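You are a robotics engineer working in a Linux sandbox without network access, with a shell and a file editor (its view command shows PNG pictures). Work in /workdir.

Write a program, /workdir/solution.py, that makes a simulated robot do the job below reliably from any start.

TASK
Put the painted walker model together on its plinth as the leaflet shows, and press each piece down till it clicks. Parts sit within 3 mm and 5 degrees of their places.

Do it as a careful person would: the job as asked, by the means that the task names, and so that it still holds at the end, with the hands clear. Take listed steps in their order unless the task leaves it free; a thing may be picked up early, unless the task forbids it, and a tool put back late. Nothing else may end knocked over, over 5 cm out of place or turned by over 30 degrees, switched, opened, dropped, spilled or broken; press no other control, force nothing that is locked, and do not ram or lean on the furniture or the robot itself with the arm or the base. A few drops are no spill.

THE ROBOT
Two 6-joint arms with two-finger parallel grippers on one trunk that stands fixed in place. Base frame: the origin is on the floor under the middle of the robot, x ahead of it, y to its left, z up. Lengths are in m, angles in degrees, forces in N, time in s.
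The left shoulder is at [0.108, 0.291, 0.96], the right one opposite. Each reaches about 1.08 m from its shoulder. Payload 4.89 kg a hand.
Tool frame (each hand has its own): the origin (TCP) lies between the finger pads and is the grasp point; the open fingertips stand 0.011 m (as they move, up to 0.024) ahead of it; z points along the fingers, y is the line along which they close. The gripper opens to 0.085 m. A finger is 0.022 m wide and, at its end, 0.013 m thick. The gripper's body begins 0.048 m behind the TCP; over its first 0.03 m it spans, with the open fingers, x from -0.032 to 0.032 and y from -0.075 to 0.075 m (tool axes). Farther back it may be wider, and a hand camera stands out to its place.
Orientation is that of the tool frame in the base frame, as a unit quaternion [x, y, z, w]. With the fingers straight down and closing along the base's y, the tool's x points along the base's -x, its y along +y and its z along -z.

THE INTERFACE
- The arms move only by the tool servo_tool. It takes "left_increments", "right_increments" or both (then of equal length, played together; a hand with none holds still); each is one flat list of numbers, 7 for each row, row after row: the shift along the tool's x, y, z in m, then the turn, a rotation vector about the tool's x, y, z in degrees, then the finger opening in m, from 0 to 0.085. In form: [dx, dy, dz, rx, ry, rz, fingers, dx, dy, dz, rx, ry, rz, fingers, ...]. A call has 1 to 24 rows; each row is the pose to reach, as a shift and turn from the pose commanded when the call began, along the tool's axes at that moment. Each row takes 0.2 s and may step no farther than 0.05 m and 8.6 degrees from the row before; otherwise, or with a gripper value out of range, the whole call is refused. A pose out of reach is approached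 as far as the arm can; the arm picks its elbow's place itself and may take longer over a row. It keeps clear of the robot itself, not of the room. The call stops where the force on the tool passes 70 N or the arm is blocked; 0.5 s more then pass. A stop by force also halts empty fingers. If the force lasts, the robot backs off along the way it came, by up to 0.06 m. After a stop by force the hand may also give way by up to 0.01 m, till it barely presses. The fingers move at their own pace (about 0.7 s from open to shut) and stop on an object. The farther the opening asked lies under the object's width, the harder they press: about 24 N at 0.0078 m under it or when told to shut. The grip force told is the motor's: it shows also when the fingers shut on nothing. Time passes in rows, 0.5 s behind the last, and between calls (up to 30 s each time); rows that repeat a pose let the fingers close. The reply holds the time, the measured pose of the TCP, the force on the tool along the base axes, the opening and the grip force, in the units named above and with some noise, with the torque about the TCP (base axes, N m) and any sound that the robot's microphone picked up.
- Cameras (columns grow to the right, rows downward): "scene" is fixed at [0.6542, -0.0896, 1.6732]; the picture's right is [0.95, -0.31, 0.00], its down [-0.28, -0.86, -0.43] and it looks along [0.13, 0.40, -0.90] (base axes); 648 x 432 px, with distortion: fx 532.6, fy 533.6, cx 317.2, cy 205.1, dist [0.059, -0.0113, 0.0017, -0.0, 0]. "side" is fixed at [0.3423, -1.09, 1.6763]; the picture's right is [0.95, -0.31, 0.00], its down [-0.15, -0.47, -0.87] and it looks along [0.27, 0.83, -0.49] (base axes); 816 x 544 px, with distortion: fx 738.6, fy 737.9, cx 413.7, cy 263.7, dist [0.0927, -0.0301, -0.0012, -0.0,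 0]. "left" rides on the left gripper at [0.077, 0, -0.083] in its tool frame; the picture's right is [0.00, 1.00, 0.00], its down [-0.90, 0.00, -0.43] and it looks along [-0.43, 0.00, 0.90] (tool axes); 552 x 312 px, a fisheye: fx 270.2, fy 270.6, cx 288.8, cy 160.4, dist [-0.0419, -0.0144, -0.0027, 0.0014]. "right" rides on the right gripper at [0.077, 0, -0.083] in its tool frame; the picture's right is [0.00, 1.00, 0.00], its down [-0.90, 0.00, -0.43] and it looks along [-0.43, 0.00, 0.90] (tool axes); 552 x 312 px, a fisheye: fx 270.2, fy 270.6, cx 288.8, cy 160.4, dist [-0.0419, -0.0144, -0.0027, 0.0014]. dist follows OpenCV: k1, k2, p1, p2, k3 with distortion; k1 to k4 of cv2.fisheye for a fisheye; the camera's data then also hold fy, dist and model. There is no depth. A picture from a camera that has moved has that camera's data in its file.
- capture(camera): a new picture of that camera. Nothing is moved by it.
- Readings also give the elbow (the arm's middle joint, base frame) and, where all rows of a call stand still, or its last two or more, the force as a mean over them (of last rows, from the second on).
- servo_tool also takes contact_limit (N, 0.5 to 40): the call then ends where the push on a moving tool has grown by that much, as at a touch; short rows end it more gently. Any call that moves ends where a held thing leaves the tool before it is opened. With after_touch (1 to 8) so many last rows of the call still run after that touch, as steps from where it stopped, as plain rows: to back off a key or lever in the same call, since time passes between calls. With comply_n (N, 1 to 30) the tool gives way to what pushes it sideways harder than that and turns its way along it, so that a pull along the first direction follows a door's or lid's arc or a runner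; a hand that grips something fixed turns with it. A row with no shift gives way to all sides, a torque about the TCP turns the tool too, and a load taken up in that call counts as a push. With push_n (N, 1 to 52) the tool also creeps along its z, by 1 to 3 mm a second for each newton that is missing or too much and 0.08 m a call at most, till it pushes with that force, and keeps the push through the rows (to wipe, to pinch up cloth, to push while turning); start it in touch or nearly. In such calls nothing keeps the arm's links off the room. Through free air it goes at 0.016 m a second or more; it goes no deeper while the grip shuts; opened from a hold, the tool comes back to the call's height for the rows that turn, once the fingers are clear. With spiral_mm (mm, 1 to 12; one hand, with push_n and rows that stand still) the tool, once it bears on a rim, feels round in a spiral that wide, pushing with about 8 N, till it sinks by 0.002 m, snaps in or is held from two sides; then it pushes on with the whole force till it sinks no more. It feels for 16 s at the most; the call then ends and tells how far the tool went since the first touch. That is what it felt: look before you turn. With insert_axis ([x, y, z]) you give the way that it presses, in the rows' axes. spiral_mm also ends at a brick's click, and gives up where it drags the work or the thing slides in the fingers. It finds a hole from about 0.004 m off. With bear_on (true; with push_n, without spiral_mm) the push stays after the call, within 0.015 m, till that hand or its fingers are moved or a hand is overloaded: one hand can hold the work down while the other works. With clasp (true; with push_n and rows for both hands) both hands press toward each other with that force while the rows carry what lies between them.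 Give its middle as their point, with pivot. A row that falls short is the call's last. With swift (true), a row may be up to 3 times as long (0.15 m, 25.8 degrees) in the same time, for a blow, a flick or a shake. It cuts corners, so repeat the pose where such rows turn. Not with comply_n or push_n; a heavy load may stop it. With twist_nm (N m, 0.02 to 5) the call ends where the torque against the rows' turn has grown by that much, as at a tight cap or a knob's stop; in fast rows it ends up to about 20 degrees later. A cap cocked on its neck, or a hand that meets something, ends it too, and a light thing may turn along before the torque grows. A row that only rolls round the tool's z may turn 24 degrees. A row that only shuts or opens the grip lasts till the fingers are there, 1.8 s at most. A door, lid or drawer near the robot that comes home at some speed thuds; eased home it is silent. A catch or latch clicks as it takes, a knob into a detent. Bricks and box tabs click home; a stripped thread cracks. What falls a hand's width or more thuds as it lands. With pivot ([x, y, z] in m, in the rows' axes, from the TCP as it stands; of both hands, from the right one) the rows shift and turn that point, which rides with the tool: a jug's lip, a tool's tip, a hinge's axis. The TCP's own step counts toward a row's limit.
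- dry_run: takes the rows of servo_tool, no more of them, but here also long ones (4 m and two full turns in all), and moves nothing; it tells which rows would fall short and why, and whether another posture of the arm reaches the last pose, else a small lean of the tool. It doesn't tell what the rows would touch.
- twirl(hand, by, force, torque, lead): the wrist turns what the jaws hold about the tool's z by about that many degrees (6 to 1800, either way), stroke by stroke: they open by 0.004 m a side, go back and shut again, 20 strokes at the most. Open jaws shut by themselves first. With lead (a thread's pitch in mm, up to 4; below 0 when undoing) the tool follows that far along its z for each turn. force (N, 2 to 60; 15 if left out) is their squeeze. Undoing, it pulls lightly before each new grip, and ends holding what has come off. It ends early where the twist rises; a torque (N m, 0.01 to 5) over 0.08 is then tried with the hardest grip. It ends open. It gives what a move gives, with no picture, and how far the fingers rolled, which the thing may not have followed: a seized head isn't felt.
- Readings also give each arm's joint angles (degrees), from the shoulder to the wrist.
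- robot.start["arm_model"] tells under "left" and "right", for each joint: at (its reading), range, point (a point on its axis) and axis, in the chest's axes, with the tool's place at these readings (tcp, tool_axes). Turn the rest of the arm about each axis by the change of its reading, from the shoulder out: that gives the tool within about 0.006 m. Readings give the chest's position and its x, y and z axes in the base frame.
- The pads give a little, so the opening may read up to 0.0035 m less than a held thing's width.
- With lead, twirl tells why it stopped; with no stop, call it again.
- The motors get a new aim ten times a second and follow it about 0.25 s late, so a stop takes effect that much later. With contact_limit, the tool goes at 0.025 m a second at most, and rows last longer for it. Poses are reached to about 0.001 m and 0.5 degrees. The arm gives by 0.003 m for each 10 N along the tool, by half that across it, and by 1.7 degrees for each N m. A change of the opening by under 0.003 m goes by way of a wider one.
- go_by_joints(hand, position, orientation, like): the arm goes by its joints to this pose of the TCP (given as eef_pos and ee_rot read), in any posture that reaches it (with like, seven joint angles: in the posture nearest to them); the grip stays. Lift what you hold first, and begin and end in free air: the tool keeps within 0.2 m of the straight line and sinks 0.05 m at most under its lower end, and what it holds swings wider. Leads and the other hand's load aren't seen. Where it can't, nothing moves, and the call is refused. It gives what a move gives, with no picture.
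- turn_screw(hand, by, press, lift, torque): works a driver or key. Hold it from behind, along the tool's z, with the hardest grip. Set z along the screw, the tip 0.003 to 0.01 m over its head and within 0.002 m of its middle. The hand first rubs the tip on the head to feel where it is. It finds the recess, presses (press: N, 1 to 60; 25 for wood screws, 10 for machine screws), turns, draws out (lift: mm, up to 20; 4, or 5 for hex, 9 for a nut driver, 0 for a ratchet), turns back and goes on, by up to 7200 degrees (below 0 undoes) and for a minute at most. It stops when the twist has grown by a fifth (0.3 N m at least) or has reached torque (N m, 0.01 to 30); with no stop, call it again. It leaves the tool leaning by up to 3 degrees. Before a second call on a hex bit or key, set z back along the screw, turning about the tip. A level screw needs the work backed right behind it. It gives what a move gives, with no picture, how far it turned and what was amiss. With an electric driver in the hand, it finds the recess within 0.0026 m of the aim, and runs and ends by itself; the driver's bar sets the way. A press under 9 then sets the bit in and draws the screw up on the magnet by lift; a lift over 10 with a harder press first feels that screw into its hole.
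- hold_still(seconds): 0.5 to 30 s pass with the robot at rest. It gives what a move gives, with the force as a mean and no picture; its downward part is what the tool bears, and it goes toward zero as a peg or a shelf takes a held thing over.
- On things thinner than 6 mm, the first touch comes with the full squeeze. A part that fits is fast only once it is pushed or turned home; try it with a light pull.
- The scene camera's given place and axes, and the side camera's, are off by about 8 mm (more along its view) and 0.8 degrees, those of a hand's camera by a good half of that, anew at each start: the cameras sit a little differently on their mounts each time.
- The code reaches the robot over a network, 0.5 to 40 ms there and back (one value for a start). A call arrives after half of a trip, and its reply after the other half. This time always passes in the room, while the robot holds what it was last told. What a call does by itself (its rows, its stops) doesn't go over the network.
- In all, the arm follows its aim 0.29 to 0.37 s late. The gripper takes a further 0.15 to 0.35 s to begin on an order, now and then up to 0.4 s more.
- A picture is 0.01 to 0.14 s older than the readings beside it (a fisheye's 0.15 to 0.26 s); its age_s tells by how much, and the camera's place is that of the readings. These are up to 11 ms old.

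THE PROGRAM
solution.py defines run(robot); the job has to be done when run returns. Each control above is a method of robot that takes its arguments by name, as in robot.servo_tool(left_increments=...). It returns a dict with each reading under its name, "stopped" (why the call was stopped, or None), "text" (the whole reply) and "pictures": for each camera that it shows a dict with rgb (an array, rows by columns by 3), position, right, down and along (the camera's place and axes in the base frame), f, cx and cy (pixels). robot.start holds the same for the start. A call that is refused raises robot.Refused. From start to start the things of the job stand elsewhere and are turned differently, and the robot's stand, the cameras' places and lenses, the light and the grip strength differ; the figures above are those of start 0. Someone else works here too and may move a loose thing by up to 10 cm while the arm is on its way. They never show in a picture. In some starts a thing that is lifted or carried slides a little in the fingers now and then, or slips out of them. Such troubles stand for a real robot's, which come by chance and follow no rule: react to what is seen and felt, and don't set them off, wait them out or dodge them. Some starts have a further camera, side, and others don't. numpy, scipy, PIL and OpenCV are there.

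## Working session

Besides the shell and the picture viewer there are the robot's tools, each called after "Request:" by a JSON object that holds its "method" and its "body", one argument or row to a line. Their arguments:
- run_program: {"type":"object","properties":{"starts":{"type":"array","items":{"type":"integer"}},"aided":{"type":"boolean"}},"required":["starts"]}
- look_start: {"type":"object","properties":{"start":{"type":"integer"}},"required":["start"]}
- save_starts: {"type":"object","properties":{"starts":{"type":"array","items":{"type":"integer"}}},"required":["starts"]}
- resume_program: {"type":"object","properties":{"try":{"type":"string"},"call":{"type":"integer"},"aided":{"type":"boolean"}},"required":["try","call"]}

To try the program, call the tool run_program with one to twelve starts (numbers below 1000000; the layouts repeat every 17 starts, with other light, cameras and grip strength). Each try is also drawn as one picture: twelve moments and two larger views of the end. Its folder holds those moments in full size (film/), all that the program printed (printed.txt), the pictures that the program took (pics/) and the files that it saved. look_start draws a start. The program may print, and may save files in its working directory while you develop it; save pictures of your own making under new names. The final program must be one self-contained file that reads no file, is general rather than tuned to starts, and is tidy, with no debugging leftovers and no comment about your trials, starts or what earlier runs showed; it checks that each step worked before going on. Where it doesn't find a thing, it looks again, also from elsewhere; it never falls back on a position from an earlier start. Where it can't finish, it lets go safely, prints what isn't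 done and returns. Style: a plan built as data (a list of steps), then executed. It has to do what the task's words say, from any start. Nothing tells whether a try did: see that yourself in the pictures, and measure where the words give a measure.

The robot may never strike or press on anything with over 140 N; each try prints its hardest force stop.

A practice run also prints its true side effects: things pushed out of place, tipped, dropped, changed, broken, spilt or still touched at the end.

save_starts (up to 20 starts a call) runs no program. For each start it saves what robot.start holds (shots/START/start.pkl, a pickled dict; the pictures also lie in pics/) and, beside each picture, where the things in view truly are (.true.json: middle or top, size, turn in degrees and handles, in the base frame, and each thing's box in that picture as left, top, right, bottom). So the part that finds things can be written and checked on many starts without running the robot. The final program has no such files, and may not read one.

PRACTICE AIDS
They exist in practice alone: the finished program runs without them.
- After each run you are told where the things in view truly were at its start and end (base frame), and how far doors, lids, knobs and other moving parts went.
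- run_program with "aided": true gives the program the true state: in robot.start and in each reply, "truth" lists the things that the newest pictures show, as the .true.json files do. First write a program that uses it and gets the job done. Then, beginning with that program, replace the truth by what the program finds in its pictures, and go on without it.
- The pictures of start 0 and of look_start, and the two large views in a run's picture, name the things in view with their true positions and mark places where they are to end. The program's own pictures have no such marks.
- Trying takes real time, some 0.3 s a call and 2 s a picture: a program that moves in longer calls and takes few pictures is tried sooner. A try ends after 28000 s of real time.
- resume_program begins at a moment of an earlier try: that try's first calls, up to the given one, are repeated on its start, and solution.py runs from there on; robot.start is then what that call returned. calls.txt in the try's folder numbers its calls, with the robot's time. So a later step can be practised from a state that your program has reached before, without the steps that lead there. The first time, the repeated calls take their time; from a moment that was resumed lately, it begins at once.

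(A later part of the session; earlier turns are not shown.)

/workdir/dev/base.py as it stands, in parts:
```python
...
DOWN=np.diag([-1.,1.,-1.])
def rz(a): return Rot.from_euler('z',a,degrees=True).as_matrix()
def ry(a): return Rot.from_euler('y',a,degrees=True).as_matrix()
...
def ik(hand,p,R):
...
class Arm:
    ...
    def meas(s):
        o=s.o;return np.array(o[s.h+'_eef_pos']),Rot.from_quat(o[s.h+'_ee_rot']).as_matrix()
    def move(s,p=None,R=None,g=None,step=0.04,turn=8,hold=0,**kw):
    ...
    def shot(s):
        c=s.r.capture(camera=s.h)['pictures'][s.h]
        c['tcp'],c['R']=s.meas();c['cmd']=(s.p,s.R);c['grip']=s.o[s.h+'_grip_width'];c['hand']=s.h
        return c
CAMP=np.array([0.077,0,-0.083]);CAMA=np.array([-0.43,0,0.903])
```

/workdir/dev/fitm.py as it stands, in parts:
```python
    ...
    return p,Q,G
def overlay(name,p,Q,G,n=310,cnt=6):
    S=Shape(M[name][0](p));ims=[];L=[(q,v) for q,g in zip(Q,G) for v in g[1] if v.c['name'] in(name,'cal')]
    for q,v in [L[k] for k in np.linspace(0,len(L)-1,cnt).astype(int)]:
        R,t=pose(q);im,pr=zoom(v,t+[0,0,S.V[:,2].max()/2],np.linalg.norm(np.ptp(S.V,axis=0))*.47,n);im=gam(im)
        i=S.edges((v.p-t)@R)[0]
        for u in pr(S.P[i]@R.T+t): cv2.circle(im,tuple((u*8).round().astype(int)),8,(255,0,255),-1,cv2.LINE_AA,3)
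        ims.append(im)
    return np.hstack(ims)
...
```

View /workdir/v/a.png

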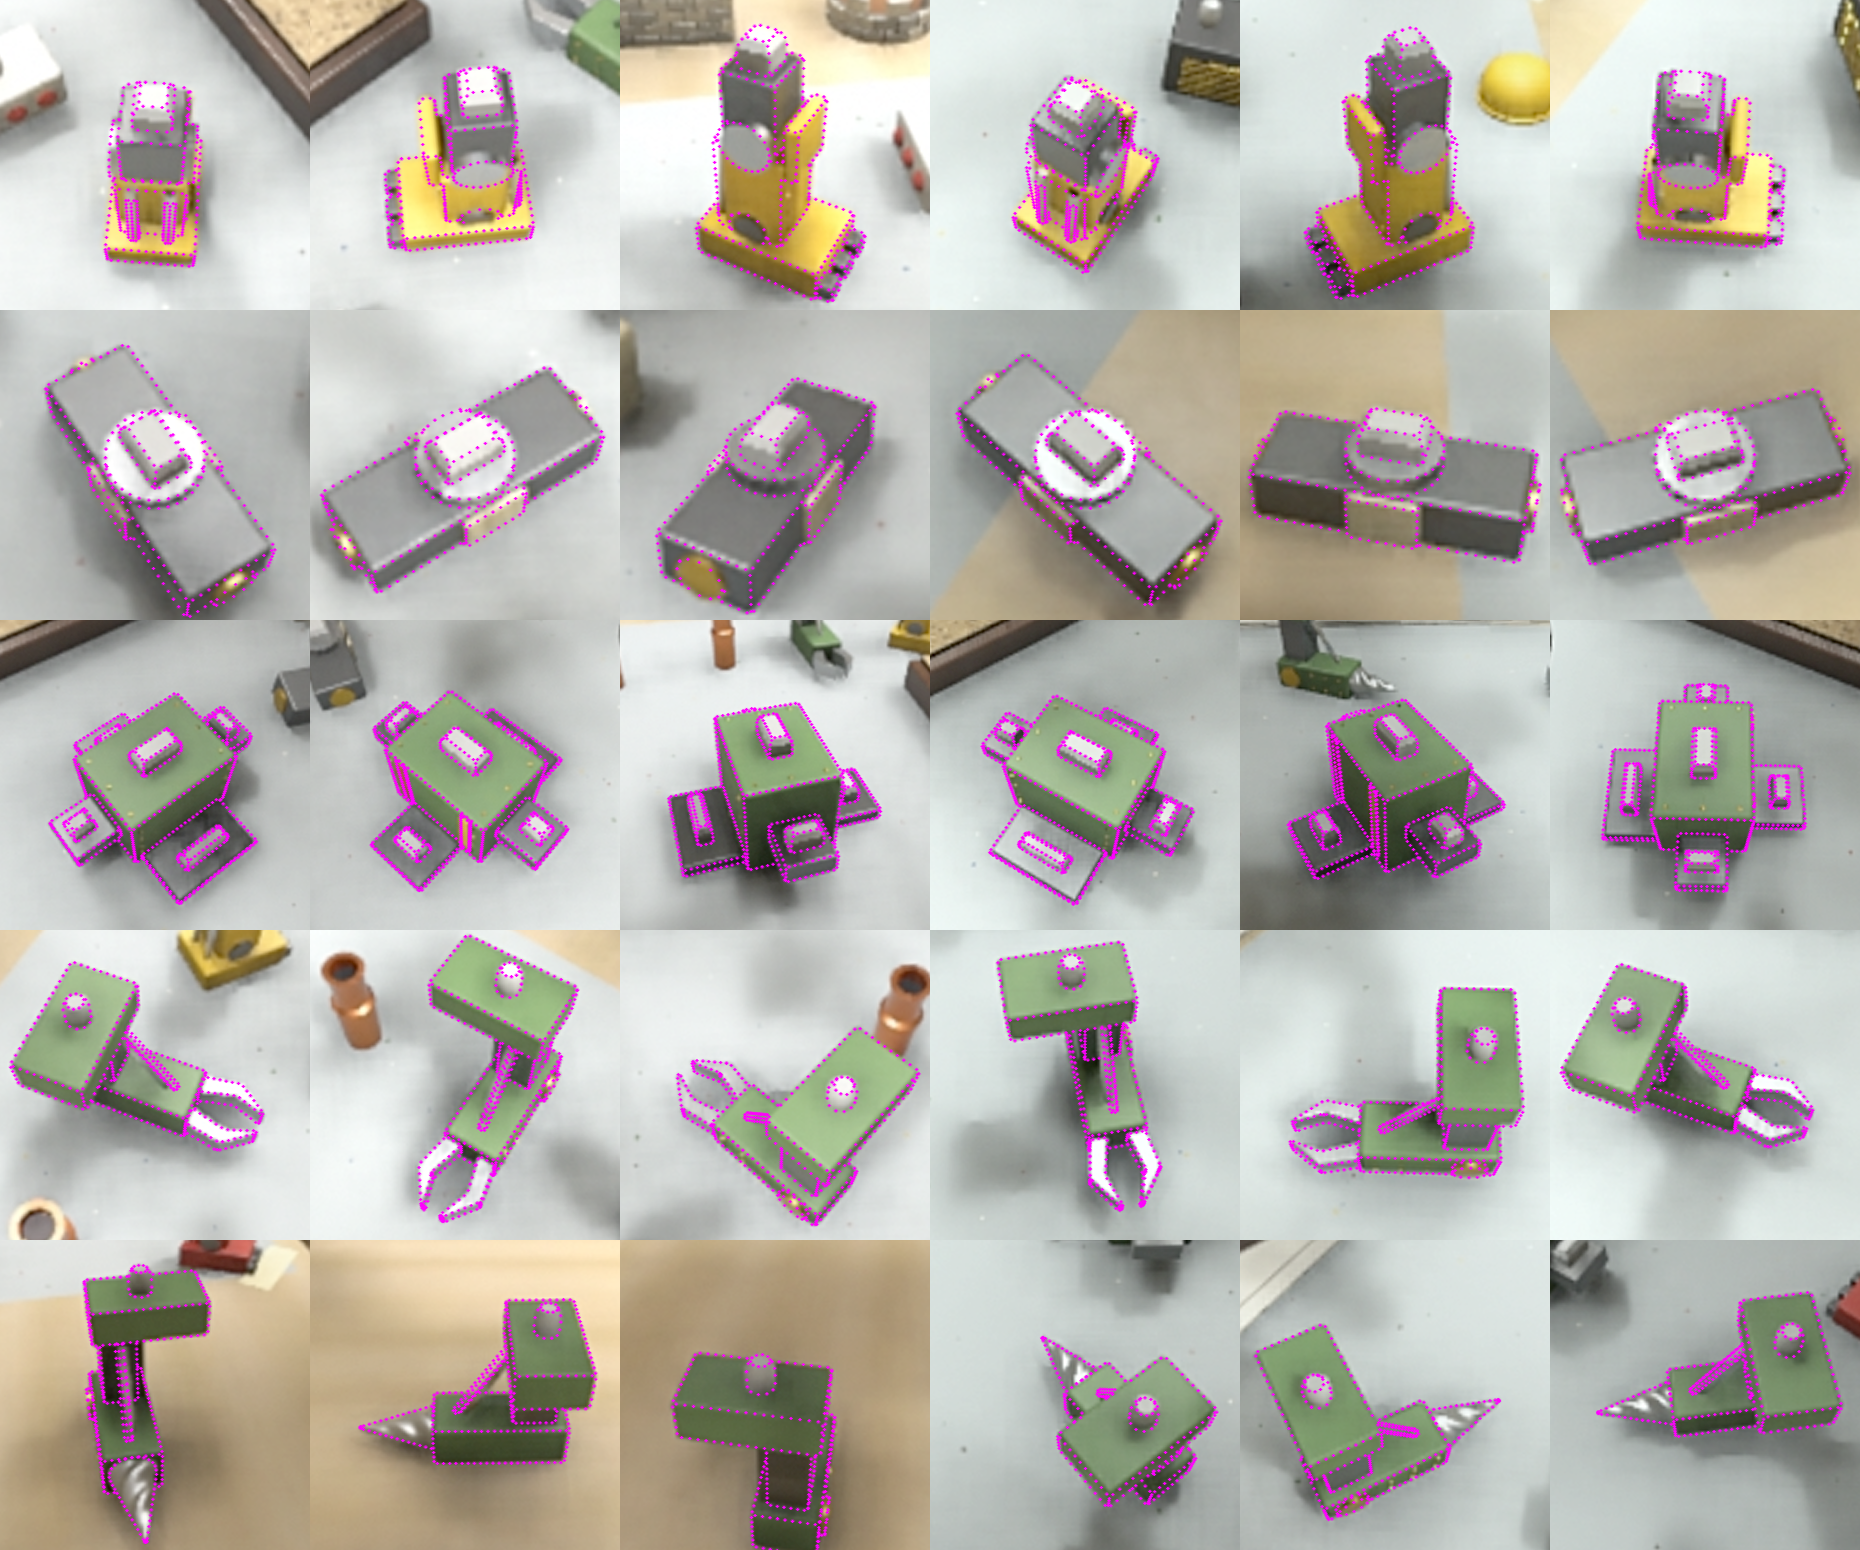

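```bash
cd /workdir/dev; sed -i 's/def overlay(name,p,Q,G,n=310,cnt=6)/def overlay(name,p,Q,G,n=230,cnt=5)/' fitm.py; time python3 fitm.py "red leg" cockpit engine pipe dome pod dish plinth; python3 -c "
import cv2,numpy as np
a=cv2.imread('../v/a.png')[230:];cv2.imwrite('../v/a.png',np.hstack([a[:920,:920],a[920:,:920]]))"
```

```text
red leg [10, 10] mad 0.47 [[0.3, 0.4, 0.1], [-0.1, -0.7, 0.2]]
   y=2.9 fx=11.6 fy0=-17.6 fy1=16.6 fz=9.9 tw=2.5 tx=8.0 ty=-21.7 tz0=0.2 tz=5.0 sx=8.2 sy=8.8 sz=38.2 hx=6.6 hy=6.8 hz=57.0 kx=9.4 kz=40.4 kr=6.7 ax=9.3 az=13.5 ar=5.7 gx=7.3 gt=2.8 gy0=-9.4 gy1=-9.5 gz0=33.2 gz1=47.7 a=4.0 b=3.9 h=7.4 py0=12.8 py1=11.1 pz=33.3 pr=1.2 px=4.4
cream cockpit [17, 9] mad 0.51 [[-0.4, -0.1, -0.4], [-0.6, -0.5, 0.2]]
   x=11.7 y0=-12.2 y1=10.9 z=22.2 by=-3.3 br=4.9 bz=32.2 wx=8.6 wt=-0.1 wz0=11.8 wz1=18.5
black engine [15, 5] mad 0.36 [[-0.6, 0.4, -0.0], [-0.6, -0.0, 0.3]]
   x=20.5 y=10.0 z=25.0 gx=15.9 gy=10.4 gz0=0.6 gz1=20.4 px=12.0 pr=2.8 ph=7.5
copper exhaust pipe [12, 4, 8, 13] mad 0.29 [[-0.3, 0.5, -0.1], [-0.1, 0.7, 0.1], [-0.2, -0.6, -0.0], [-0.9, -0.3, 0.1]]
   r0=6.4 z0=22.0 r3=7.3 r1=5.4 z1=35.0 z2=37.4 r2=6.6 r4=4.4
red shoulder dome [10, 7] mad 0.26 [[-0.5, -0.1, 0.0], [0.1, -0.5, -0.1]]
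   r0=13.8 r1=12.9 r2=11.0 r3=6.5 z=16.0
yellow shoulder dome [15, 2] mad 0.34 [[-0.2, 0.3, -0.1], [-0.1, 0.0, -0.0]]
   r0=13.8 r1=12.9 r2=10.8 r3=6.5 z=16.0
white signal pod [10, 8] mad 0.42 [[0.2, 0.4, 0.5], [-0.6, -0.3, 0.5]]
   x=16.5 y=10.5 z=14.9 pr=2.8 ph=7.9 lx=9.9 ly=12.7 lz=7.9 lr=2.7
radar dish [13, 7] mad 0.38 [[0.1, 0.4, -0.1], [-0.7, -0.3, -0.0]]
   r0=6.4 z0=11.1 r1=4.0 z1=19.4 r2=14.0 z2=24.6 r3=1.5
walker plinth [7, 7] mad 0.32 [[-0.7, 0.6, 0.2], [0.0, -0.1, 0.5]]
   x=74.4 y=59.4 z=16.7 sx=69.3 sy=54.4 sz=21.1 lx=-19.9 ly=0.2 la=3.4 lb=7.0 rx=19.9 ry=-0.1 ra=6.9 rb=3.5 h=7.2 bx=58.9 by=-42.6 br=9.9 bz=45.0 cx=-54.8 cy=-40.0 cw=10.2 cz=40.2 ca=13.4
real	0m11.899s
user	0m15.772s
sys	0m0.543s
```

View /workdir/v/a.png

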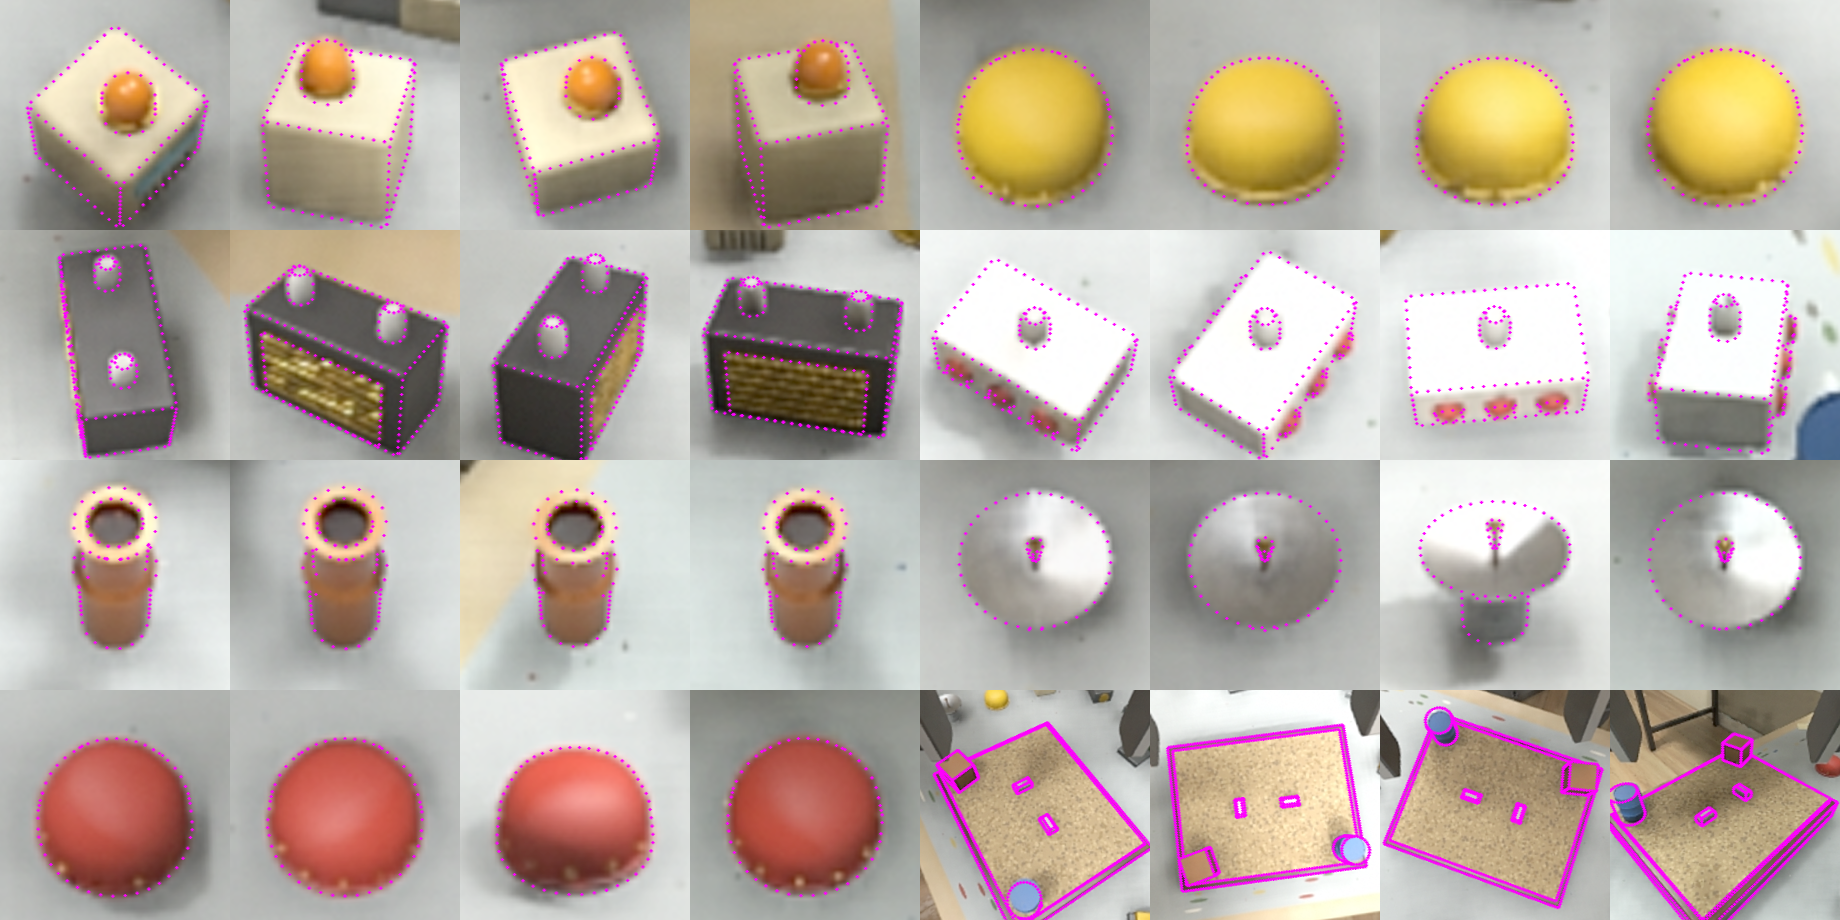

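```bash
cd /workdir; cat dev/base.py > solution.py; cat >> solution.py <<'E'
def tip(w): return 0.011+np.sqrt(0.05715**2-(w/2-0.0055)**2)-0.0436
# name, place xyz, closing axis, width, grasp point x,y, tip z, socket z
PLAN=[('red leg',(-20,-3,21),'y',18,(0,3),20),('yellow leg',(20,-3,21),'y',18,(0,3),20),('hip block',(0,0,78.5),'y',22,(0,0),2),
('green torso',(0,0,96),'y',34,(0,0),18),('black engine',(0,29,101),'x',42,(0,3),6),('cream cockpit',(0,-29.5,101),'x',25,(0,-2),5),
('copper exhaust pipe',(-12,29,126.5),'y',14,(0,0),14),('copper exhaust pipe',(12,29,126.5),'y',14,(0,0),14),
('drill arm',(-43.5,-22,77.5),'y',20,(3,22),36),('claw arm',(43.5,-21.5,77.5),'y',20,(-3,21.5),36),
('red shoulder dome',(-44,0,129),'y',28,(0,0),1),('yellow shoulder dome',(44,0,129),'y',28,(0,0),1),
('white signal pod',(0,0,133.5),'x',34,(0,0),2),('radar dish',(0,0,149),'x',28,(0,0),10)]
def extra(o):
    return [l for l in o['text'].split('\n') if not l.startswith(('left_','right_','chest','time_s','left joints'))]
def log(t,a,z=0):
    o=a.o;p=a.meas()[0]
    print('  ',t,'t',o['time_s'],'d',((p-z)*1000).round(1),'F',o['left_contact_force'],'T',o['left_wrist_torque'],'w',o['left_grip_width'],o['left_finger_force'],o['stopped'],extra(o))
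def run(robot):
    a=Arm(robot,'left');b=Arm(robot,'right')
    b.move([0.45,-0.45,1.1])
    T=robot.start['truth'];P=T[0];Rp=rz(P['yaw']);tp=np.array(P['centre'][:2]+[0.74])
    a.move([0.72,0.68,0.9],DOWN)
    for g in (0.085,0.05,0.03,0.012):
        a.move([0.72,0.68,0.775],g=g,hold=3)
        a.move([0.72,0.68,0.745],step=0.002,contact_limit=4);log('touch %.3f %.4f'%(g,tip(g)),a,np.array([0.72,0.68,0.74]))
    a.move([0.72,0.68,0.9])
    used=[];top=0.80
    for name,at,ax,w,gp,tz in PLAN:
        t=[t for t in T if t['name']==name and t not in used][0];used.append(t)
        print(name);w/=1000
        yaw=t['yaw'] if not any(k in name for k in('pipe','dome','dish')) else P['yaw']
        Rq=rz(yaw);tq=np.array(t['centre'][:2]+[0.74])
        g=np.array([gp[0]/1000,gp[1]/1000,tz/1000+tip(w)])
        opts=[rz(k+(0 if ax=='y' else 90))@DOWN for k in(0,180)]
        pg=tq+Rq@g;pp=tp+Rp@(np.array(at)/1000+g)
        G=min(opts,key=lambda G:max(abs(ik('left',pg,Rq@G)[1]),abs(ik('left',pp,Rp@G)[1])))
        H=top+0.095
        a.move([*a.p[:2],H]);a.move([*pg[:2],H],Rq@G,g=w+0.014)
        a.move(pg+[0,0,0.02],hold=1);a.move(pg,step=0.005,hold=2);log('down',a,pg)
        a.move(g=0,hold=3);log('grip',a,pg)
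        a.move([*pg[:2],H],hold=2);log('lift',a,pg);a.shot()
        a.move([*pp[:2],H],Rp@G);a.move(pp+[0,0,0.012],step=0.02,hold=3);log('above',a,pp);a.shot()
        a.move(pp-[0,0,0.004],step=0.001,contact_limit=3);log('touch',a,pp)
        for k in range(12):
            a.move(a.p-[0,0,0.001],hold=2);log('push',a,pp)
            if a.o['left_contact_force'][2]>28 or 'click' in a.o['text']: break
        a.move(g=w+0.01,hold=3);log('open',a,pp)
        top=max(top,0.74+at[2]/1000+t['size'][2])
        a.move([*pp[:2],top+0.05],step=0.02)
    a.move([0.62,0.2,1.05],DOWN,g=0.085);a.shot()
E
```

```text
(no output)
```

Request:
{"method": "run_program", "body": {
  "starts": [11],
  "aided": true
}}

```text
start 11: the program ran to its end; ended at 554 s after 366 calls; force stops 0; side effects: wk hips on the floor; wk torso on the floor; wk cockpit on the floor; wk pod on the floor; picture: runs/006_start11/film.png
truly, at the start (base frame, m): walker plinth middle [0.713, 0.2, 0.763], turned -91.0 degrees; red leg middle [0.663, 0.426, 0.772], turned -119.0 degrees; yellow leg middle [0.74, 0.076, 0.772], turned -127.0 degrees; hip block middle [0.863, 0.309, 0.752], turned 70.0 degrees; green torso middle [0.861, 0.208, 0.762], turned -84.0 degrees; cream cockpit middle [0.808, 0.335, 0.756], turned 165.0 degrees; black engine middle [0.806, 0.409, 0.756], turned 156.0 degrees; copper exhaust pipe middle [0.866, 0.078, 0.759], turned -87.0 degrees; copper exhaust pipe middle [0.931, 0.09, 0.759], turned -162.0 degrees; drill arm middle [0.722, 0.557, 0.769], turned 179.0 degrees; red shoulder dome middle [0.917, 0.362, 0.748], turned 106.0 degrees; claw arm middle [0.816, 0.084, 0.769], turned -175.0 degrees; yellow shoulder dome middle [0.751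, 0.345, 0.748], turned -53.0 degrees; white signal pod middle [0.685, 0.056, 0.751], turned 89.0 degrees; radar dish middle [0.698, 0.348, 0.75], turned -166.0 degrees; round battlement middle [0.678, -0.04, 0.749], turned -90.0 degrees
truly, at the end (base frame, m): walker plinth middle [0.713, 0.199, 0.763], turned -91.0 degrees; red leg middle [0.724, 0.219, 0.798], turned -88.0 degrees; yellow leg middle [0.71, 0.179, 0.795], turned -91.0 degrees; hip block middle [0.569, -0.356, 0.033], turned 112.0 degrees; green torso middle [0.596, -0.353, 0.039], turned 112.0 degrees; cream cockpit middle [0.598, -0.329, 0.021], turned 112.0 degrees; black engine middle [0.78, 0.04, 0.75], turned -37.0 degrees; copper exhaust pipe middle [0.893, 0.055, 0.747], turned -125.0 degrees; copper exhaust pipe middle [0.742, 0.186, 0.781], turned -165.0 degrees; drill arm middle [0.767, 0.342, 0.758], turned -11.0 degrees; red shoulder dome middle [0.729, 0.29, 0.748], turned 175.0 degrees; claw arm middle [0.756, 0.069, 0.758], turned -151.0 degrees; yellow shoulder dome middle [0.771, 0.361, 0.748], turned -60.0 degrees; white signal pod middle [-0.103, 0.504, 0.01], turned -146.0 degrees; radar dish middle [0.622, 0.205, 0.75], turned 91.0 degrees; round battlement middle [0.678, -0.04, 0.749], turned -90.0 degrees
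0.5] F [0.3, 0.7, -0.8] T [-0.02, 0.02, -0.06] w 0.0339 33.8 None []
   push t 507.5 d [ -0.5  -1.3 -11.9] F [1.0, 0.1, 0.1] T [0.01, 0.01, -0.01] w 0.0339 33.9 None []
   push t 508.7 d [ -0.5  -1.3 -11.8] F [-0.5, 0.7, -0.4] T [-0.01, 0.01, 0.0] w 0.0339 33.8 None []
   push t 509.9 d [ -0.7  -1.4 -12.8] F [-0.1, 0.0, -0.4] T [0.01, 0.0, 0.01] w 0.0339 34.2 None []
   push t 511.2 d [ -0.6  -1.6 -13.7] F [0.6, 0.2, 0.3] T [0.02, 0.0, -0.01] w 0.0339 34.0 None []
   push t 512.4 d [ -0.4  -1.5 -15. ] F [-0.2, 0.0, -0.7] T [0.01, -0.03, 0.03] w 0.0339 33.4 None []
   open t 514.0 d [ -0.4  -1.5 -15. ] F [-0.1, 0.4, -0.5] T [0.01, -0.01, 0.01] w 0.0443 0.1 None ['heard: thud, thud']
radar dish
   down t 523.6 d [-0.3 -1.5  0.9] F [-0.2, -0.3, 0.2] T [0.03, -0.02, 0.01] w 0.0422 0.1 None []
   grip t 525.4 d [-0.3 -1.5  1. ] F [-0.1, -0.5, -0.3] T [0.05, 0.04, 0.01] w 0.0278 34.2 None []
   lift t 527.6 d [ -1.5  -1.5 226.5] F [1.1, 0.0, -0.2] T [-0.03, -0.01, 0.02] w 0.0278 34.0 None []
   above t 531.1 d [-1.1 -1.3 13.1] F [-0.1, 0.3, 0.3] T [-0.03, 0.0, -0.02] w 0.0278 34.2 None []
   touch t 535.1 d [-0.7 -1.4 -2.8] F [-0.2, 0.1, 0.2] T [-0.01, -0.01, 0.0] w 0.0278 34.4 None []
   push t 536.3 d [-0.5 -1.5 -3.7] F [-0.3, 0.1, -0.3] T [0.02, 0.04, 0.04] w 0.0278 33.5 None []
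   push t 537.5 d [-0.8 -1.4 -4.7] F [-0.3, 1.1, 0.6] T [0.04, 0.02, -0.02] w 0.0278 34.1 None []
   push t 538.8 d [-0.7 -1.5 -5.7] F [-0.4, -0.1, 0.1] T [0.01, -0.03, -0.03] w 0.0278 33.9 None []
   push t 540.0 d [ 0.  -1.6 -7.5] F [0.8, -0.1, 0.0] T [-0.02, 0.0, -0.01] w 0.0278 33.6 None []
   push t 541.2 d [ 0.  -1.6 -7.5] F [0.1, -0.8, 0.4] T [0.0, 0.01, 0.0] w 0.0278 33.9 None []
   push t 542.4 d [ 0.  -1.3 -8.6] F [-0.7, -0.3, -0.8] T [-0.01, 0.0, 0.03] w 0.0278 33.6 None []
   push t 543.6 d [  0.   -1.3 -10.5] F [-0.7, -0.6, -0.3] T [0.01, 0.03, -0.02] w 0.0278 33.7 None []
   push t 544.9 d [ -0.5  -0.6 -11.3] F [-0.4, 0.9, -0.3] T [0.02, -0.01, -0.03] w 0.0278 34.0 None []
   push t 546.1 d [ -0.3  -0.3 -12.4] F [0.3, 0.1, 0.3] T [0.04, -0.02, 0.02] w 0.0278 34.1 None []
   push t 547.3 d [ -0.3  -0.6 -13.2] F [0.1, 1.0, -0.1] T [-0.01, -0.03, 0.02] w 0.0278 33.7 None []
   push t 548.5 d [ -0.2  -0.7 -14.5] F [0.1, 0.2, 1.3] T [0.01, -0.01, -0.04] w 0.0278 33.6 None []
   push t 549.7 d [ -1.4  -1.2 -15.2] F [-0.3, -0.1, 1.1] T [-0.01, -0.01, -0.01] w 0.0278 33.6 None []
   open t 551.5 d [ -0.5  -0.7 -15.2] F [0.5, -0.2, 0.1] T [0.02, 0.01, -0.02] w 0.0381 0.0 None []
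```

```bash
cd /workdir; sed -e 's/ T \[[^]]*\]//' runs/006_start11/printed.txt | head -75 | cut -c1-260
```

```text
STOP stopped in row 15 (left hand): the force on the tool changed by as much as was asked; the commanded pose now lies on the row's line, as far along as the tool got
   touch 0.085 0.0110 t 11.4 d [ 0.1  0.2 10.7] F [0.0, -0.4, 0.4] w 0.0852 0.4 stopped in row 15 (left hand): the force on the tool changed by as much as was asked; the commanded pose now lies on the row's line, as far along as the tool got ["stopped in row 1
STOP stopped in row 10 (left hand): the force on the tool changed by as much as was asked; the commanded pose now lies on the row's line, as far along as the tool got
   touch 0.050 0.0211 t 15.3 d [-0.1  0.4 20.8] F [0.0, 0.4, 0.6] w 0.0501 0.1 stopped in row 10 (left hand): the force on the tool changed by as much as was asked; the commanded pose now lies on the row's line, as far along as the tool got ["stopped in row 10
STOP stopped in row 9 (left hand): the force on the tool changed by as much as was asked; the commanded pose now lies on the row's line, as far along as the tool got
   touch 0.030 0.0238 t 19.1 d [ 0.3 -0.7 23.5] F [-0.6, -0.9, 0.8] w 0.0305 0.1 stopped in row 9 (left hand): the force on the tool changed by as much as was asked; the commanded pose now lies on the row's line, as far along as the tool got ["stopped in row 9
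STOP stopped in row 8 (left hand): the force on the tool changed by as much as was asked; the commanded pose now lies on the row's line, as far along as the tool got
   touch 0.012 0.0245 t 22.6 d [-0.1  0.3 24.3] F [-0.5, 0.1, 0.2] w 0.0124 0.0 stopped in row 8 (left hand): the force on the tool changed by as much as was asked; the commanded pose now lies on the row's line, as far along as the tool got ["stopped in row 8 
red leg
   down t 30.5 d [-0.  -0.1  0.7] F [-0.9, -0.8, 0.0] w 0.0322 0.0 None []
   grip t 32.5 d [-0.  -0.1  0.8] F [-0.1, -0.3, 0.0] w 0.02 34.1 None []
   lift t 34.1 d [ -1.   -0.4 111. ] F [-0.1, 0.2, -0.8] w 0.02 34.0 None []
   above t 38.0 d [ 0.6 -0.6 12.1] F [0.2, -1.2, -0.7] w 0.02 33.8 None []
STOP stopped in row 7 (left hand): the force on the tool changed by as much as was asked; the commanded pose now lies on the row's line, as far along as the tool got
   touch t 39.9 d [0.2 0.2 8.7] F [1.2, -0.4, -0.2] w 0.02 33.6 stopped in row 7 (left hand): the force on the tool changed by as much as was asked; the commanded pose now lies on the row's line, as far along as the tool got ["stopped in row 7 (left hand): the
   push t 41.1 d [0.3 0.2 8.6] F [-0.2, 0.4, 3.3] w 0.02 34.0 None []
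   push t 42.3 d [-0.   0.1  8.6] F [1.7, 0.0, 3.7] w 0.02 34.1 None []
   push t 43.5 d [0.2 0.  8.6] F [-0.5, 0.9, 7.3] w 0.02 34.2 None []
   push t 44.8 d [0.4 0.  8.5] F [-0.7, 0.5, 8.9] w 0.02 34.0 None []
short 0.004817675788178278 [0.7135 0.2202 0.8091] [5.8, 37.8, 0.0, 90.1, 128.2, 90.3, 94.7]
   push t 46.0 d [ 0.3 -0.2  8.5] F [0.6, 1.0, 11.3] w 0.02 34.3 None []
   push t 47.2 d [ 0.4 -0.3  8.5] F [0.2, 0.4, 12.4] w 0.02 33.9 None []
   push t 48.4 d [ 0.8 -0.3  8.3] F [-2.4, 0.8, 15.6] w 0.02 33.5 None []
   push t 49.6 d [ 0.9 -0.5  8.3] F [-1.2, 2.0, 17.4] w 0.02 33.6 None []
   push t 50.8 d [ 1.1 -0.6  8.3] F [-1.8, 2.4, 19.4] w 0.02 33.9 None []
short 0.004892851929090055 [0.7136 0.2198 0.8089] [5.8, 37.9, 0.0, 89.9, 128.2, 90.2, 94.7]
   push t 52.0 d [ 1.2 -0.5  8.3] F [-0.9, 1.3, 21.1] w 0.02 33.9 None []
   push t 53.3 d [ 1.6 -0.4  8.2] F [-1.2, -0.1, 22.8] w 0.02 33.5 None []
   push t 54.5 d [ 1.8 -0.3  8.2] F [0.8, -0.1, 24.0] w 0.02 33.9 None []
   open t 57.1 d [ 1.5 -0.3  8.5] F [0.4, -0.4, 0.4] w 0.0278 0.1 None []
short 0.009642236237603758 [0.7133 0.22   0.876 ] [5.7, 33.5, 0.0, 88.3, 122.1, 90.0, 94.6]
yellow leg
   down t 66.3 d [-0.2  0.  -0.8] F [0.2, 0.0, -0.5] w 0.0313 0.1 None []
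   grip t 68.4 d [-0.1  0.  -0.6] F [0.3, -0.6, 0.3] w 0.02 33.2 None []
   lift t 70.2 d [  0.6   0.  135.5] F [-0.2, -0.2, -1.2] w 0.02 34.4 None []
   above t 74.2 d [-0.6  0.1 11.8] F [0.0, 0.5, -0.5] w 0.02 34.2 None []
STOP stopped in row 10 (left hand): the force on the tool changed by as much as was asked; the commanded pose now lies on the row's line, as far along as the tool got
   touch t 76.8 d [-1.1  0.2  5.1] F [-0.5, 0.2, -0.7] w 0.0196 34.0 stopped in row 10 (left hand): the force on the tool changed by as much as was asked; the commanded pose now lies on the row's line, as far along as the tool got ["stopped in row 10 (left han
   push t 78.0 d [-0.5  0.4  4.2] F [-1.2, -0.9, 0.0] w 0.0196 34.0 None []
   push t 79.2 d [-0.2  0.3  3. ] F [-0.1, -0.2, -0.6] w 0.0196 33.5 None []
   push t 80.4 d [-0.6  0.3  1.8] F [-0.1, 0.4, 0.0] w 0.0196 33.8 None []
   push t 81.6 d [-0.6  0.3  1.9] F [0.6, 0.2, -0.4] w 0.0196 33.9 None []
   push t 82.8 d [-0.5  0.2  1.2] F [-1.0, -0.4, 2.0] w 0.0196 33.6 None []
   push t 84.1 d [-0.4  0.1  1. ] F [-1.0, -0.7, 3.8] w 0.0196 33.6 None []
   push t 85.3 d [-1.1 -0.   0.5] F [-2.9, 0.4, 4.9] w 0.0196 34.0 None ['heard: snap']
   push t 86.5 d [-1.  -0.   0.5] F [-4.9, 0.9, 7.8] w 0.0196 34.1 None []
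short 0.004411349000022514 [0.7116 0.1802 0.8015] [9.0, 39.6, 0.0, 88.1, 127.9, 89.8, 98.4]
   push t 87.7 d [-1.  -0.1  0.5] F [-2.3, 0.5, 8.6] w 0.0196 33.8 None []
   push t 88.9 d [-0.9 -0.1  0.5] F [-1.8, 0.8, 10.5] w 0.0196 33.6 None []
   push t 90.1 d [-0.9 -0.1  0.5] F [-3.4, 0.6, 13.2] w 0.0196 33.6 None []
   push t 91.4 d [-0.8 -0.1  0.5] F [-4.2, 0.9, 14.4] w 0.0196 34.0 None []
   open t 93.6 d [-0.9 -0.1  0.5] F [0.2, 0.1, 0.2] w 0.0275 0.0 None []
short 0.004498717053353735 [0.7127 0.18   0.876 ] [9.1, 35.0, 0.0, 84.6, 119.1, 90.1, 98.4]
hip block
   down t 101.3 d [ 1.3 -1.7 -0.1] F [0.6, 0.6, 0.3] w 0.0365 0.1 None []
   grip t 103.1 d [ 1.3 -1.7  0. ] F [0.1, -0.4, -0.5] w 0.022 33.7 None []
   lift t 104.9 d [ -0.5  -1.3 154.3] F [-0.6, 0.2, -0.6] w 0.022 33.1 None []
   above t 112.4 d [ 0.4 -1.4 11.6] F [0.4, 0.5, -0.3] w 0.022 33.9 None []
STOP stopped in row 8 (left hand): the force on the tool changed by as much as was asked; the commanded pose now lies on the row's line, as far along as the tool got
   touch t 114.5 d [ 0.3 -0.5  8.4] F [0.0, 0.2, 0.7] w 0.022 33.8 stopped in row 8 (left hand): the force on the tool changed by as much as was asked; the commanded pose now lies on the row's line, as far along as the tool got ["stopped in row 8 (left hand): 
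   push t 115.7 d [ 0.3 -0.5  8.3] F [0.3, -0.4, 1.4] w 0.022 34.1 None []
   push t 116.9 d [ 0.3 -0.5  8.3] F [-0.2, 0.8, 4.7] w 0.022 33.4 None []
   push t 118.1 d [ 0.4 -0.5  8.2] F [-0.6, 0.8, 6.8] w 0.022 34.2 None []
   push t 119.3 d [ 0.6 -0.6  8.2] F [-1.5, 0.2, 8.7] w 0.022 34.1 None []
   push t 120.5 d [ 0.8 -0.2  3.2] F [1.2, 0.6, -0.1] w 0.022 33.2 None []
   push t 121.8 d [ 0.5 -0.3  2.8] F [2.5, 0.9, 0.7] w 0.022 33.4 None []
   push t 123.0 d [ 0.5 -0.4  1.6] F [0.3, 1.2, -0.5] w 0.022 34.2 None []
   push t 124.2 d [ 0.5 -0.4  1.4] F [-0.3, 0.9, 2.1] w 0.022 33.9 None []
   push t 125.4 d [ 0.6 -0.4  1.4] F [0.0, -0.2, 5.4] w 0.022 33.9 None []
   push t 126.7 d [ 0.6 -0.3  1.3] F [-0.3, 0.1, 7.7] w 0.022 33.7 None []
   push t 127.9 d [ 0.7 -0.3  1.3] F [-1.7, 0.3, 8.6] w 0.022 34.3 None []
short 0.004910193478876381 [0.7133 0.1995 0.8412] [7.3, 35.8, 0.0, 87.9, 124.1, 89.6, -83.9]
   push t 129.1 d [ 0.6 -0.4  1.3] F [0.5, 1.2, 10.4] w 0.022 34.4 None []
   open t 131.3 d [ 0.5 -0.3  1.4] F [-0.4, -0.9, -0.3] w 0.0321 0.1 None []
short 0.004393176527297841 [0.713  0.2    0.8935] [7.5, 32.8, 0.0, 85.5, 118.6, 90.0, -83.7]
```

```bash
cd /workdir; python3 - <<'E'
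import cv2,glob,numpy as np
f=sorted(glob.glob('runs/006_start11/pics/*left.png'))[1:]
ims=[cv2.imread(f[k])[90:,140:440] for k in (0,1,3,4,5,6,8,10,12,16,20,24,26)]
ims=[cv2.resize(i,None,fx=1.25,fy=1.25,interpolation=cv2.INTER_CUBIC) for i in ims]
while len(ims)%5: ims.append(ims[0]*0)
cv2.imwrite('v/a.png',np.vstack([np.hstack(ims[i:i+5]) for i in range(0,len(ims),5)]))
E
grep -A2 "^[a-z]" runs/006_start11/printed.txt | grep "grip t" | sed -e 's/ T \[[^]]*\]//' | cut -c1-120; grep -n heard runs/006_start11/printed.txt | sed -e 's/ T \[[^]]*\]//' | cut -c1-150
```

```text
   grip t 32.5 d [-0.  -0.1  0.8] F [-0.1, -0.3, 0.0] w 0.02 34.1 None []
   grip t 68.4 d [-0.1  0.  -0.6] F [0.3, -0.6, 0.3] w 0.02 33.2 None []
   grip t 103.1 d [ 1.3 -1.7  0. ] F [0.1, -0.4, -0.5] w 0.022 33.7 None []
   grip t 140.4 d [ 0.1 -0.2 -0.4] F [-1.1, -0.6, 0.8] w 0.0339 33.9 None []
   grip t 175.9 d [-0.7  0.2  0.1] F [0.0, -1.0, 0.8] w 0.0423 33.1 None []
   grip t 214.3 d [-0.   0.7  0.2] F [0.1, 0.3, -0.3] w 0.025 33.8 None []
   grip t 253.1 d [1.3 0.9 1.5] F [-0.3, 0.2, 0.0] w 0.0135 34.0 None []
   grip t 289.1 d [-2.4  0.5  5.3] F [0.3, -0.3, 0.8] w 0.0138 33.8 None []
   grip t 326.3 d [-2.  -1.1 -2.6] F [0.5, -0.7, 1.2] w 0.0199 33.8 None []
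   grip t 365.8 d [ 0.1 -0.3  0. ] F [0.6, 0.2, -0.6] w 0.0197 33.4 None []
   grip t 404.6 d [-1.2 -0.6 -1.2] F [-0.1, -0.1, 1.6] w 0.0275 33.9 None []
   grip t 445.9 d [ 0.9 -0.1 17.9] F [-6.9, 0.9, 38.4] w 0.0 23.7 None []
   grip t 483.4 d [-0.4 -1.1  0.9] F [-0.2, 0.3, 0.6] w 0.0339 33.7 None []
   grip t 525.4 d [-0.3 -1.5  1. ] F [-0.1, -0.5, -0.3] w 0.0278 34.2 None []
45:   push t 85.3 d [-1.1 -0.   0.5] F [-2.9, 0.4, 4.9] w 0.0196 34.0 None ['heard: snap']
85:   push t 152.4 d [ 0.3 -0.7  1.6] F [-0.1, -2.3, 6.0] w 0.0339 33.6 None ['heard: snap']
121:   open t 203.1 d [11.3  2.3 27.2] F [0.0, 0.1, -0.6] w 0.0524 0.1 None ['heard: thud']
137:   push t 234.2 d [-0.4 -0.3  2.6] F [-2.7, -0.2, 6.9] w 0.025 34.0 None ['heard: snap']
163:   open t 278.8 d [  0.6   0.6 -14.8] F [-0.3, 0.2, 0.1] w 0.0237 0.0 None ['heard: thud']
186:   open t 315.0 d [  0.3  -0.3 -16.8] F [-0.3, -0.7, 0.2] w 0.0242 0.1 None ['heard: thud']
283:   open t 514.0 d [ -0.4  -1.5 -15. ] F [-0.1, 0.4, -0.5] w 0.0443 0.1 None ['heard: thud, thud']
```

View /workdir/v/a.png

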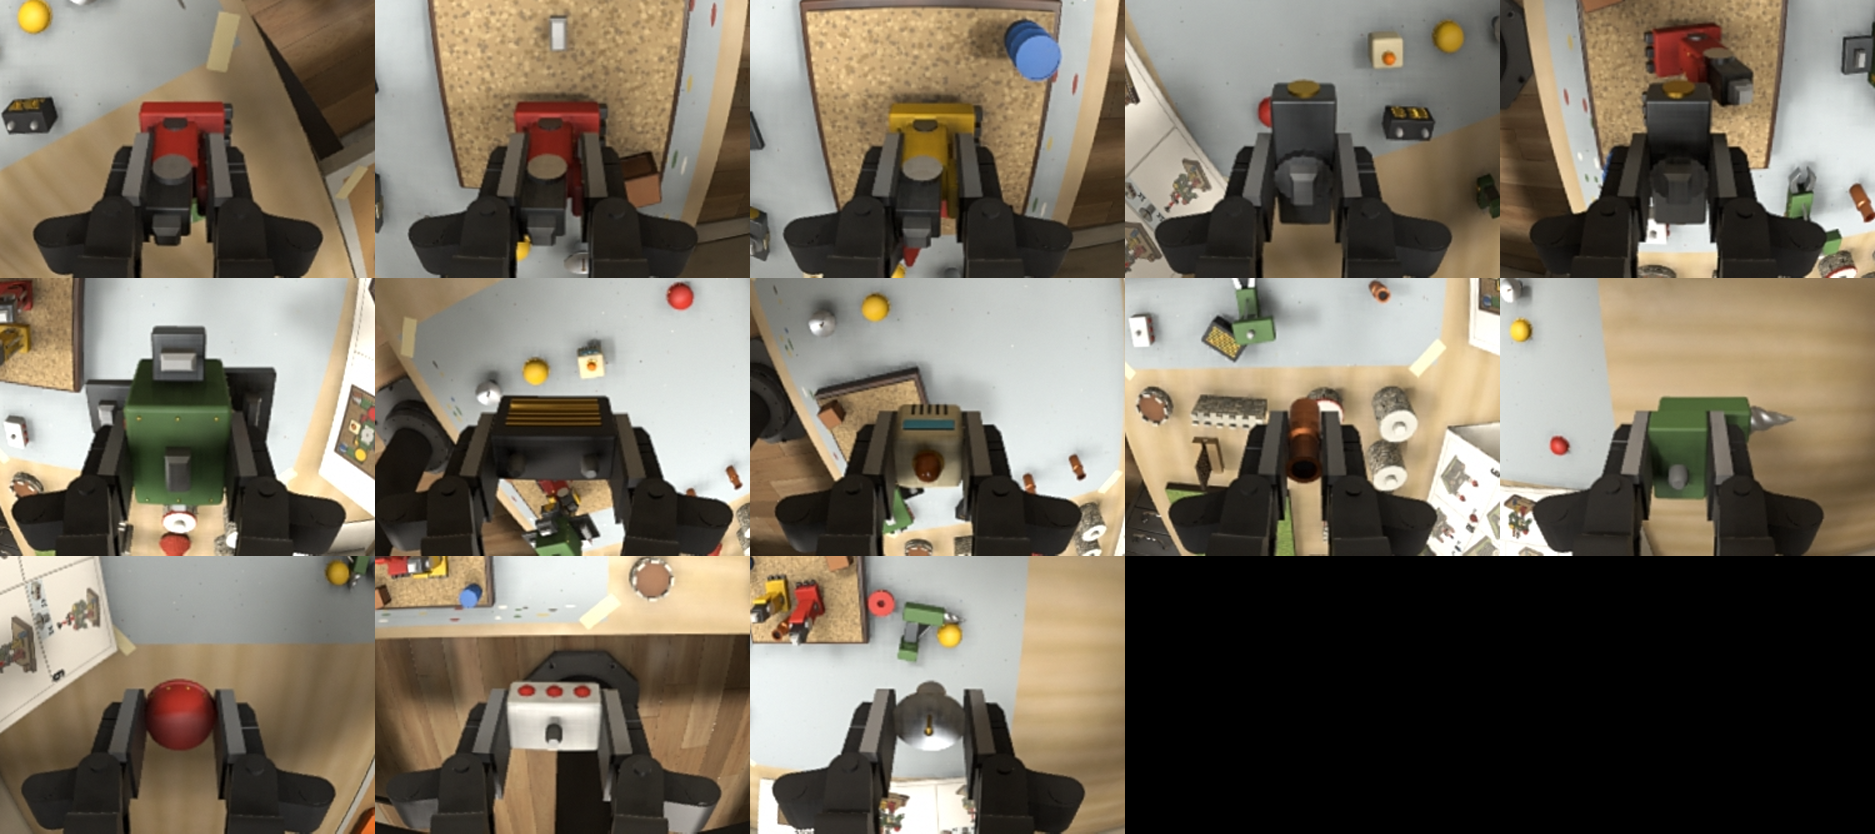

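```bash
cd /workdir; cat dev/base.py > solution.py; cat >> solution.py <<'E'
def run(robot):
    a=Arm(robot,'left');b=Arm(robot,'right')
    P=np.array([0.66,0.08,0.95])
    a.move(P,DOWN,hold=2)
    R=rz(90)@ry(-65)@DOWN
    pics=[]
    c=P+[0,-0.25,0.05]
    b.move([0.6,-0.25,1.05]);b.move(c-R@CAMP,R,hold=3)
    for yaw,g in((0,0.085),(90,0.085),(90,0.045),(90,0.02),(-90,0.03)):
        a.move(P,rz(yaw)@DOWN,g=g,hold=4);b.o=a.o
        s=b.shot();s['other']=a.meas();s['og']=g;pics.append(s)
    pickle.dump(pics,open('hand.pkl','wb'))
    b.move([0.55,-0.35,1.1]);
    a.move([0.72,0.2,0.9],DOWN,hold=3)
    def e(t): print(t,((a.meas()[0]-a.p)*1000).round(1),Rot.from_matrix(a.R.T@a.meas()[1]).as_rotvec(degrees=True).round(1),a.o['time_s'])
    e('start')
    for k in range(4):
        a.o=robot.hold_still(seconds=1);e('hold')
    rng=np.random.default_rng(0)
    for k in range(6):
        a.move(a.p+rng.normal(0,0.02,3));e('move')
        a.o=robot.hold_still(seconds=.5);e(' hold')
        a.move(hold=1);e(' same')
    for k in range(8):
        a.move(a.p+[0.0003,0,0]);e('x+.3')
    for k in range(8):
        a.move(a.p+[0,0.0003,0]);e('y+.3')
    for k in range(8):
        a.move(a.p+[0,0,-0.002]);e('z-2')
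E
```

```text
(no output)
```

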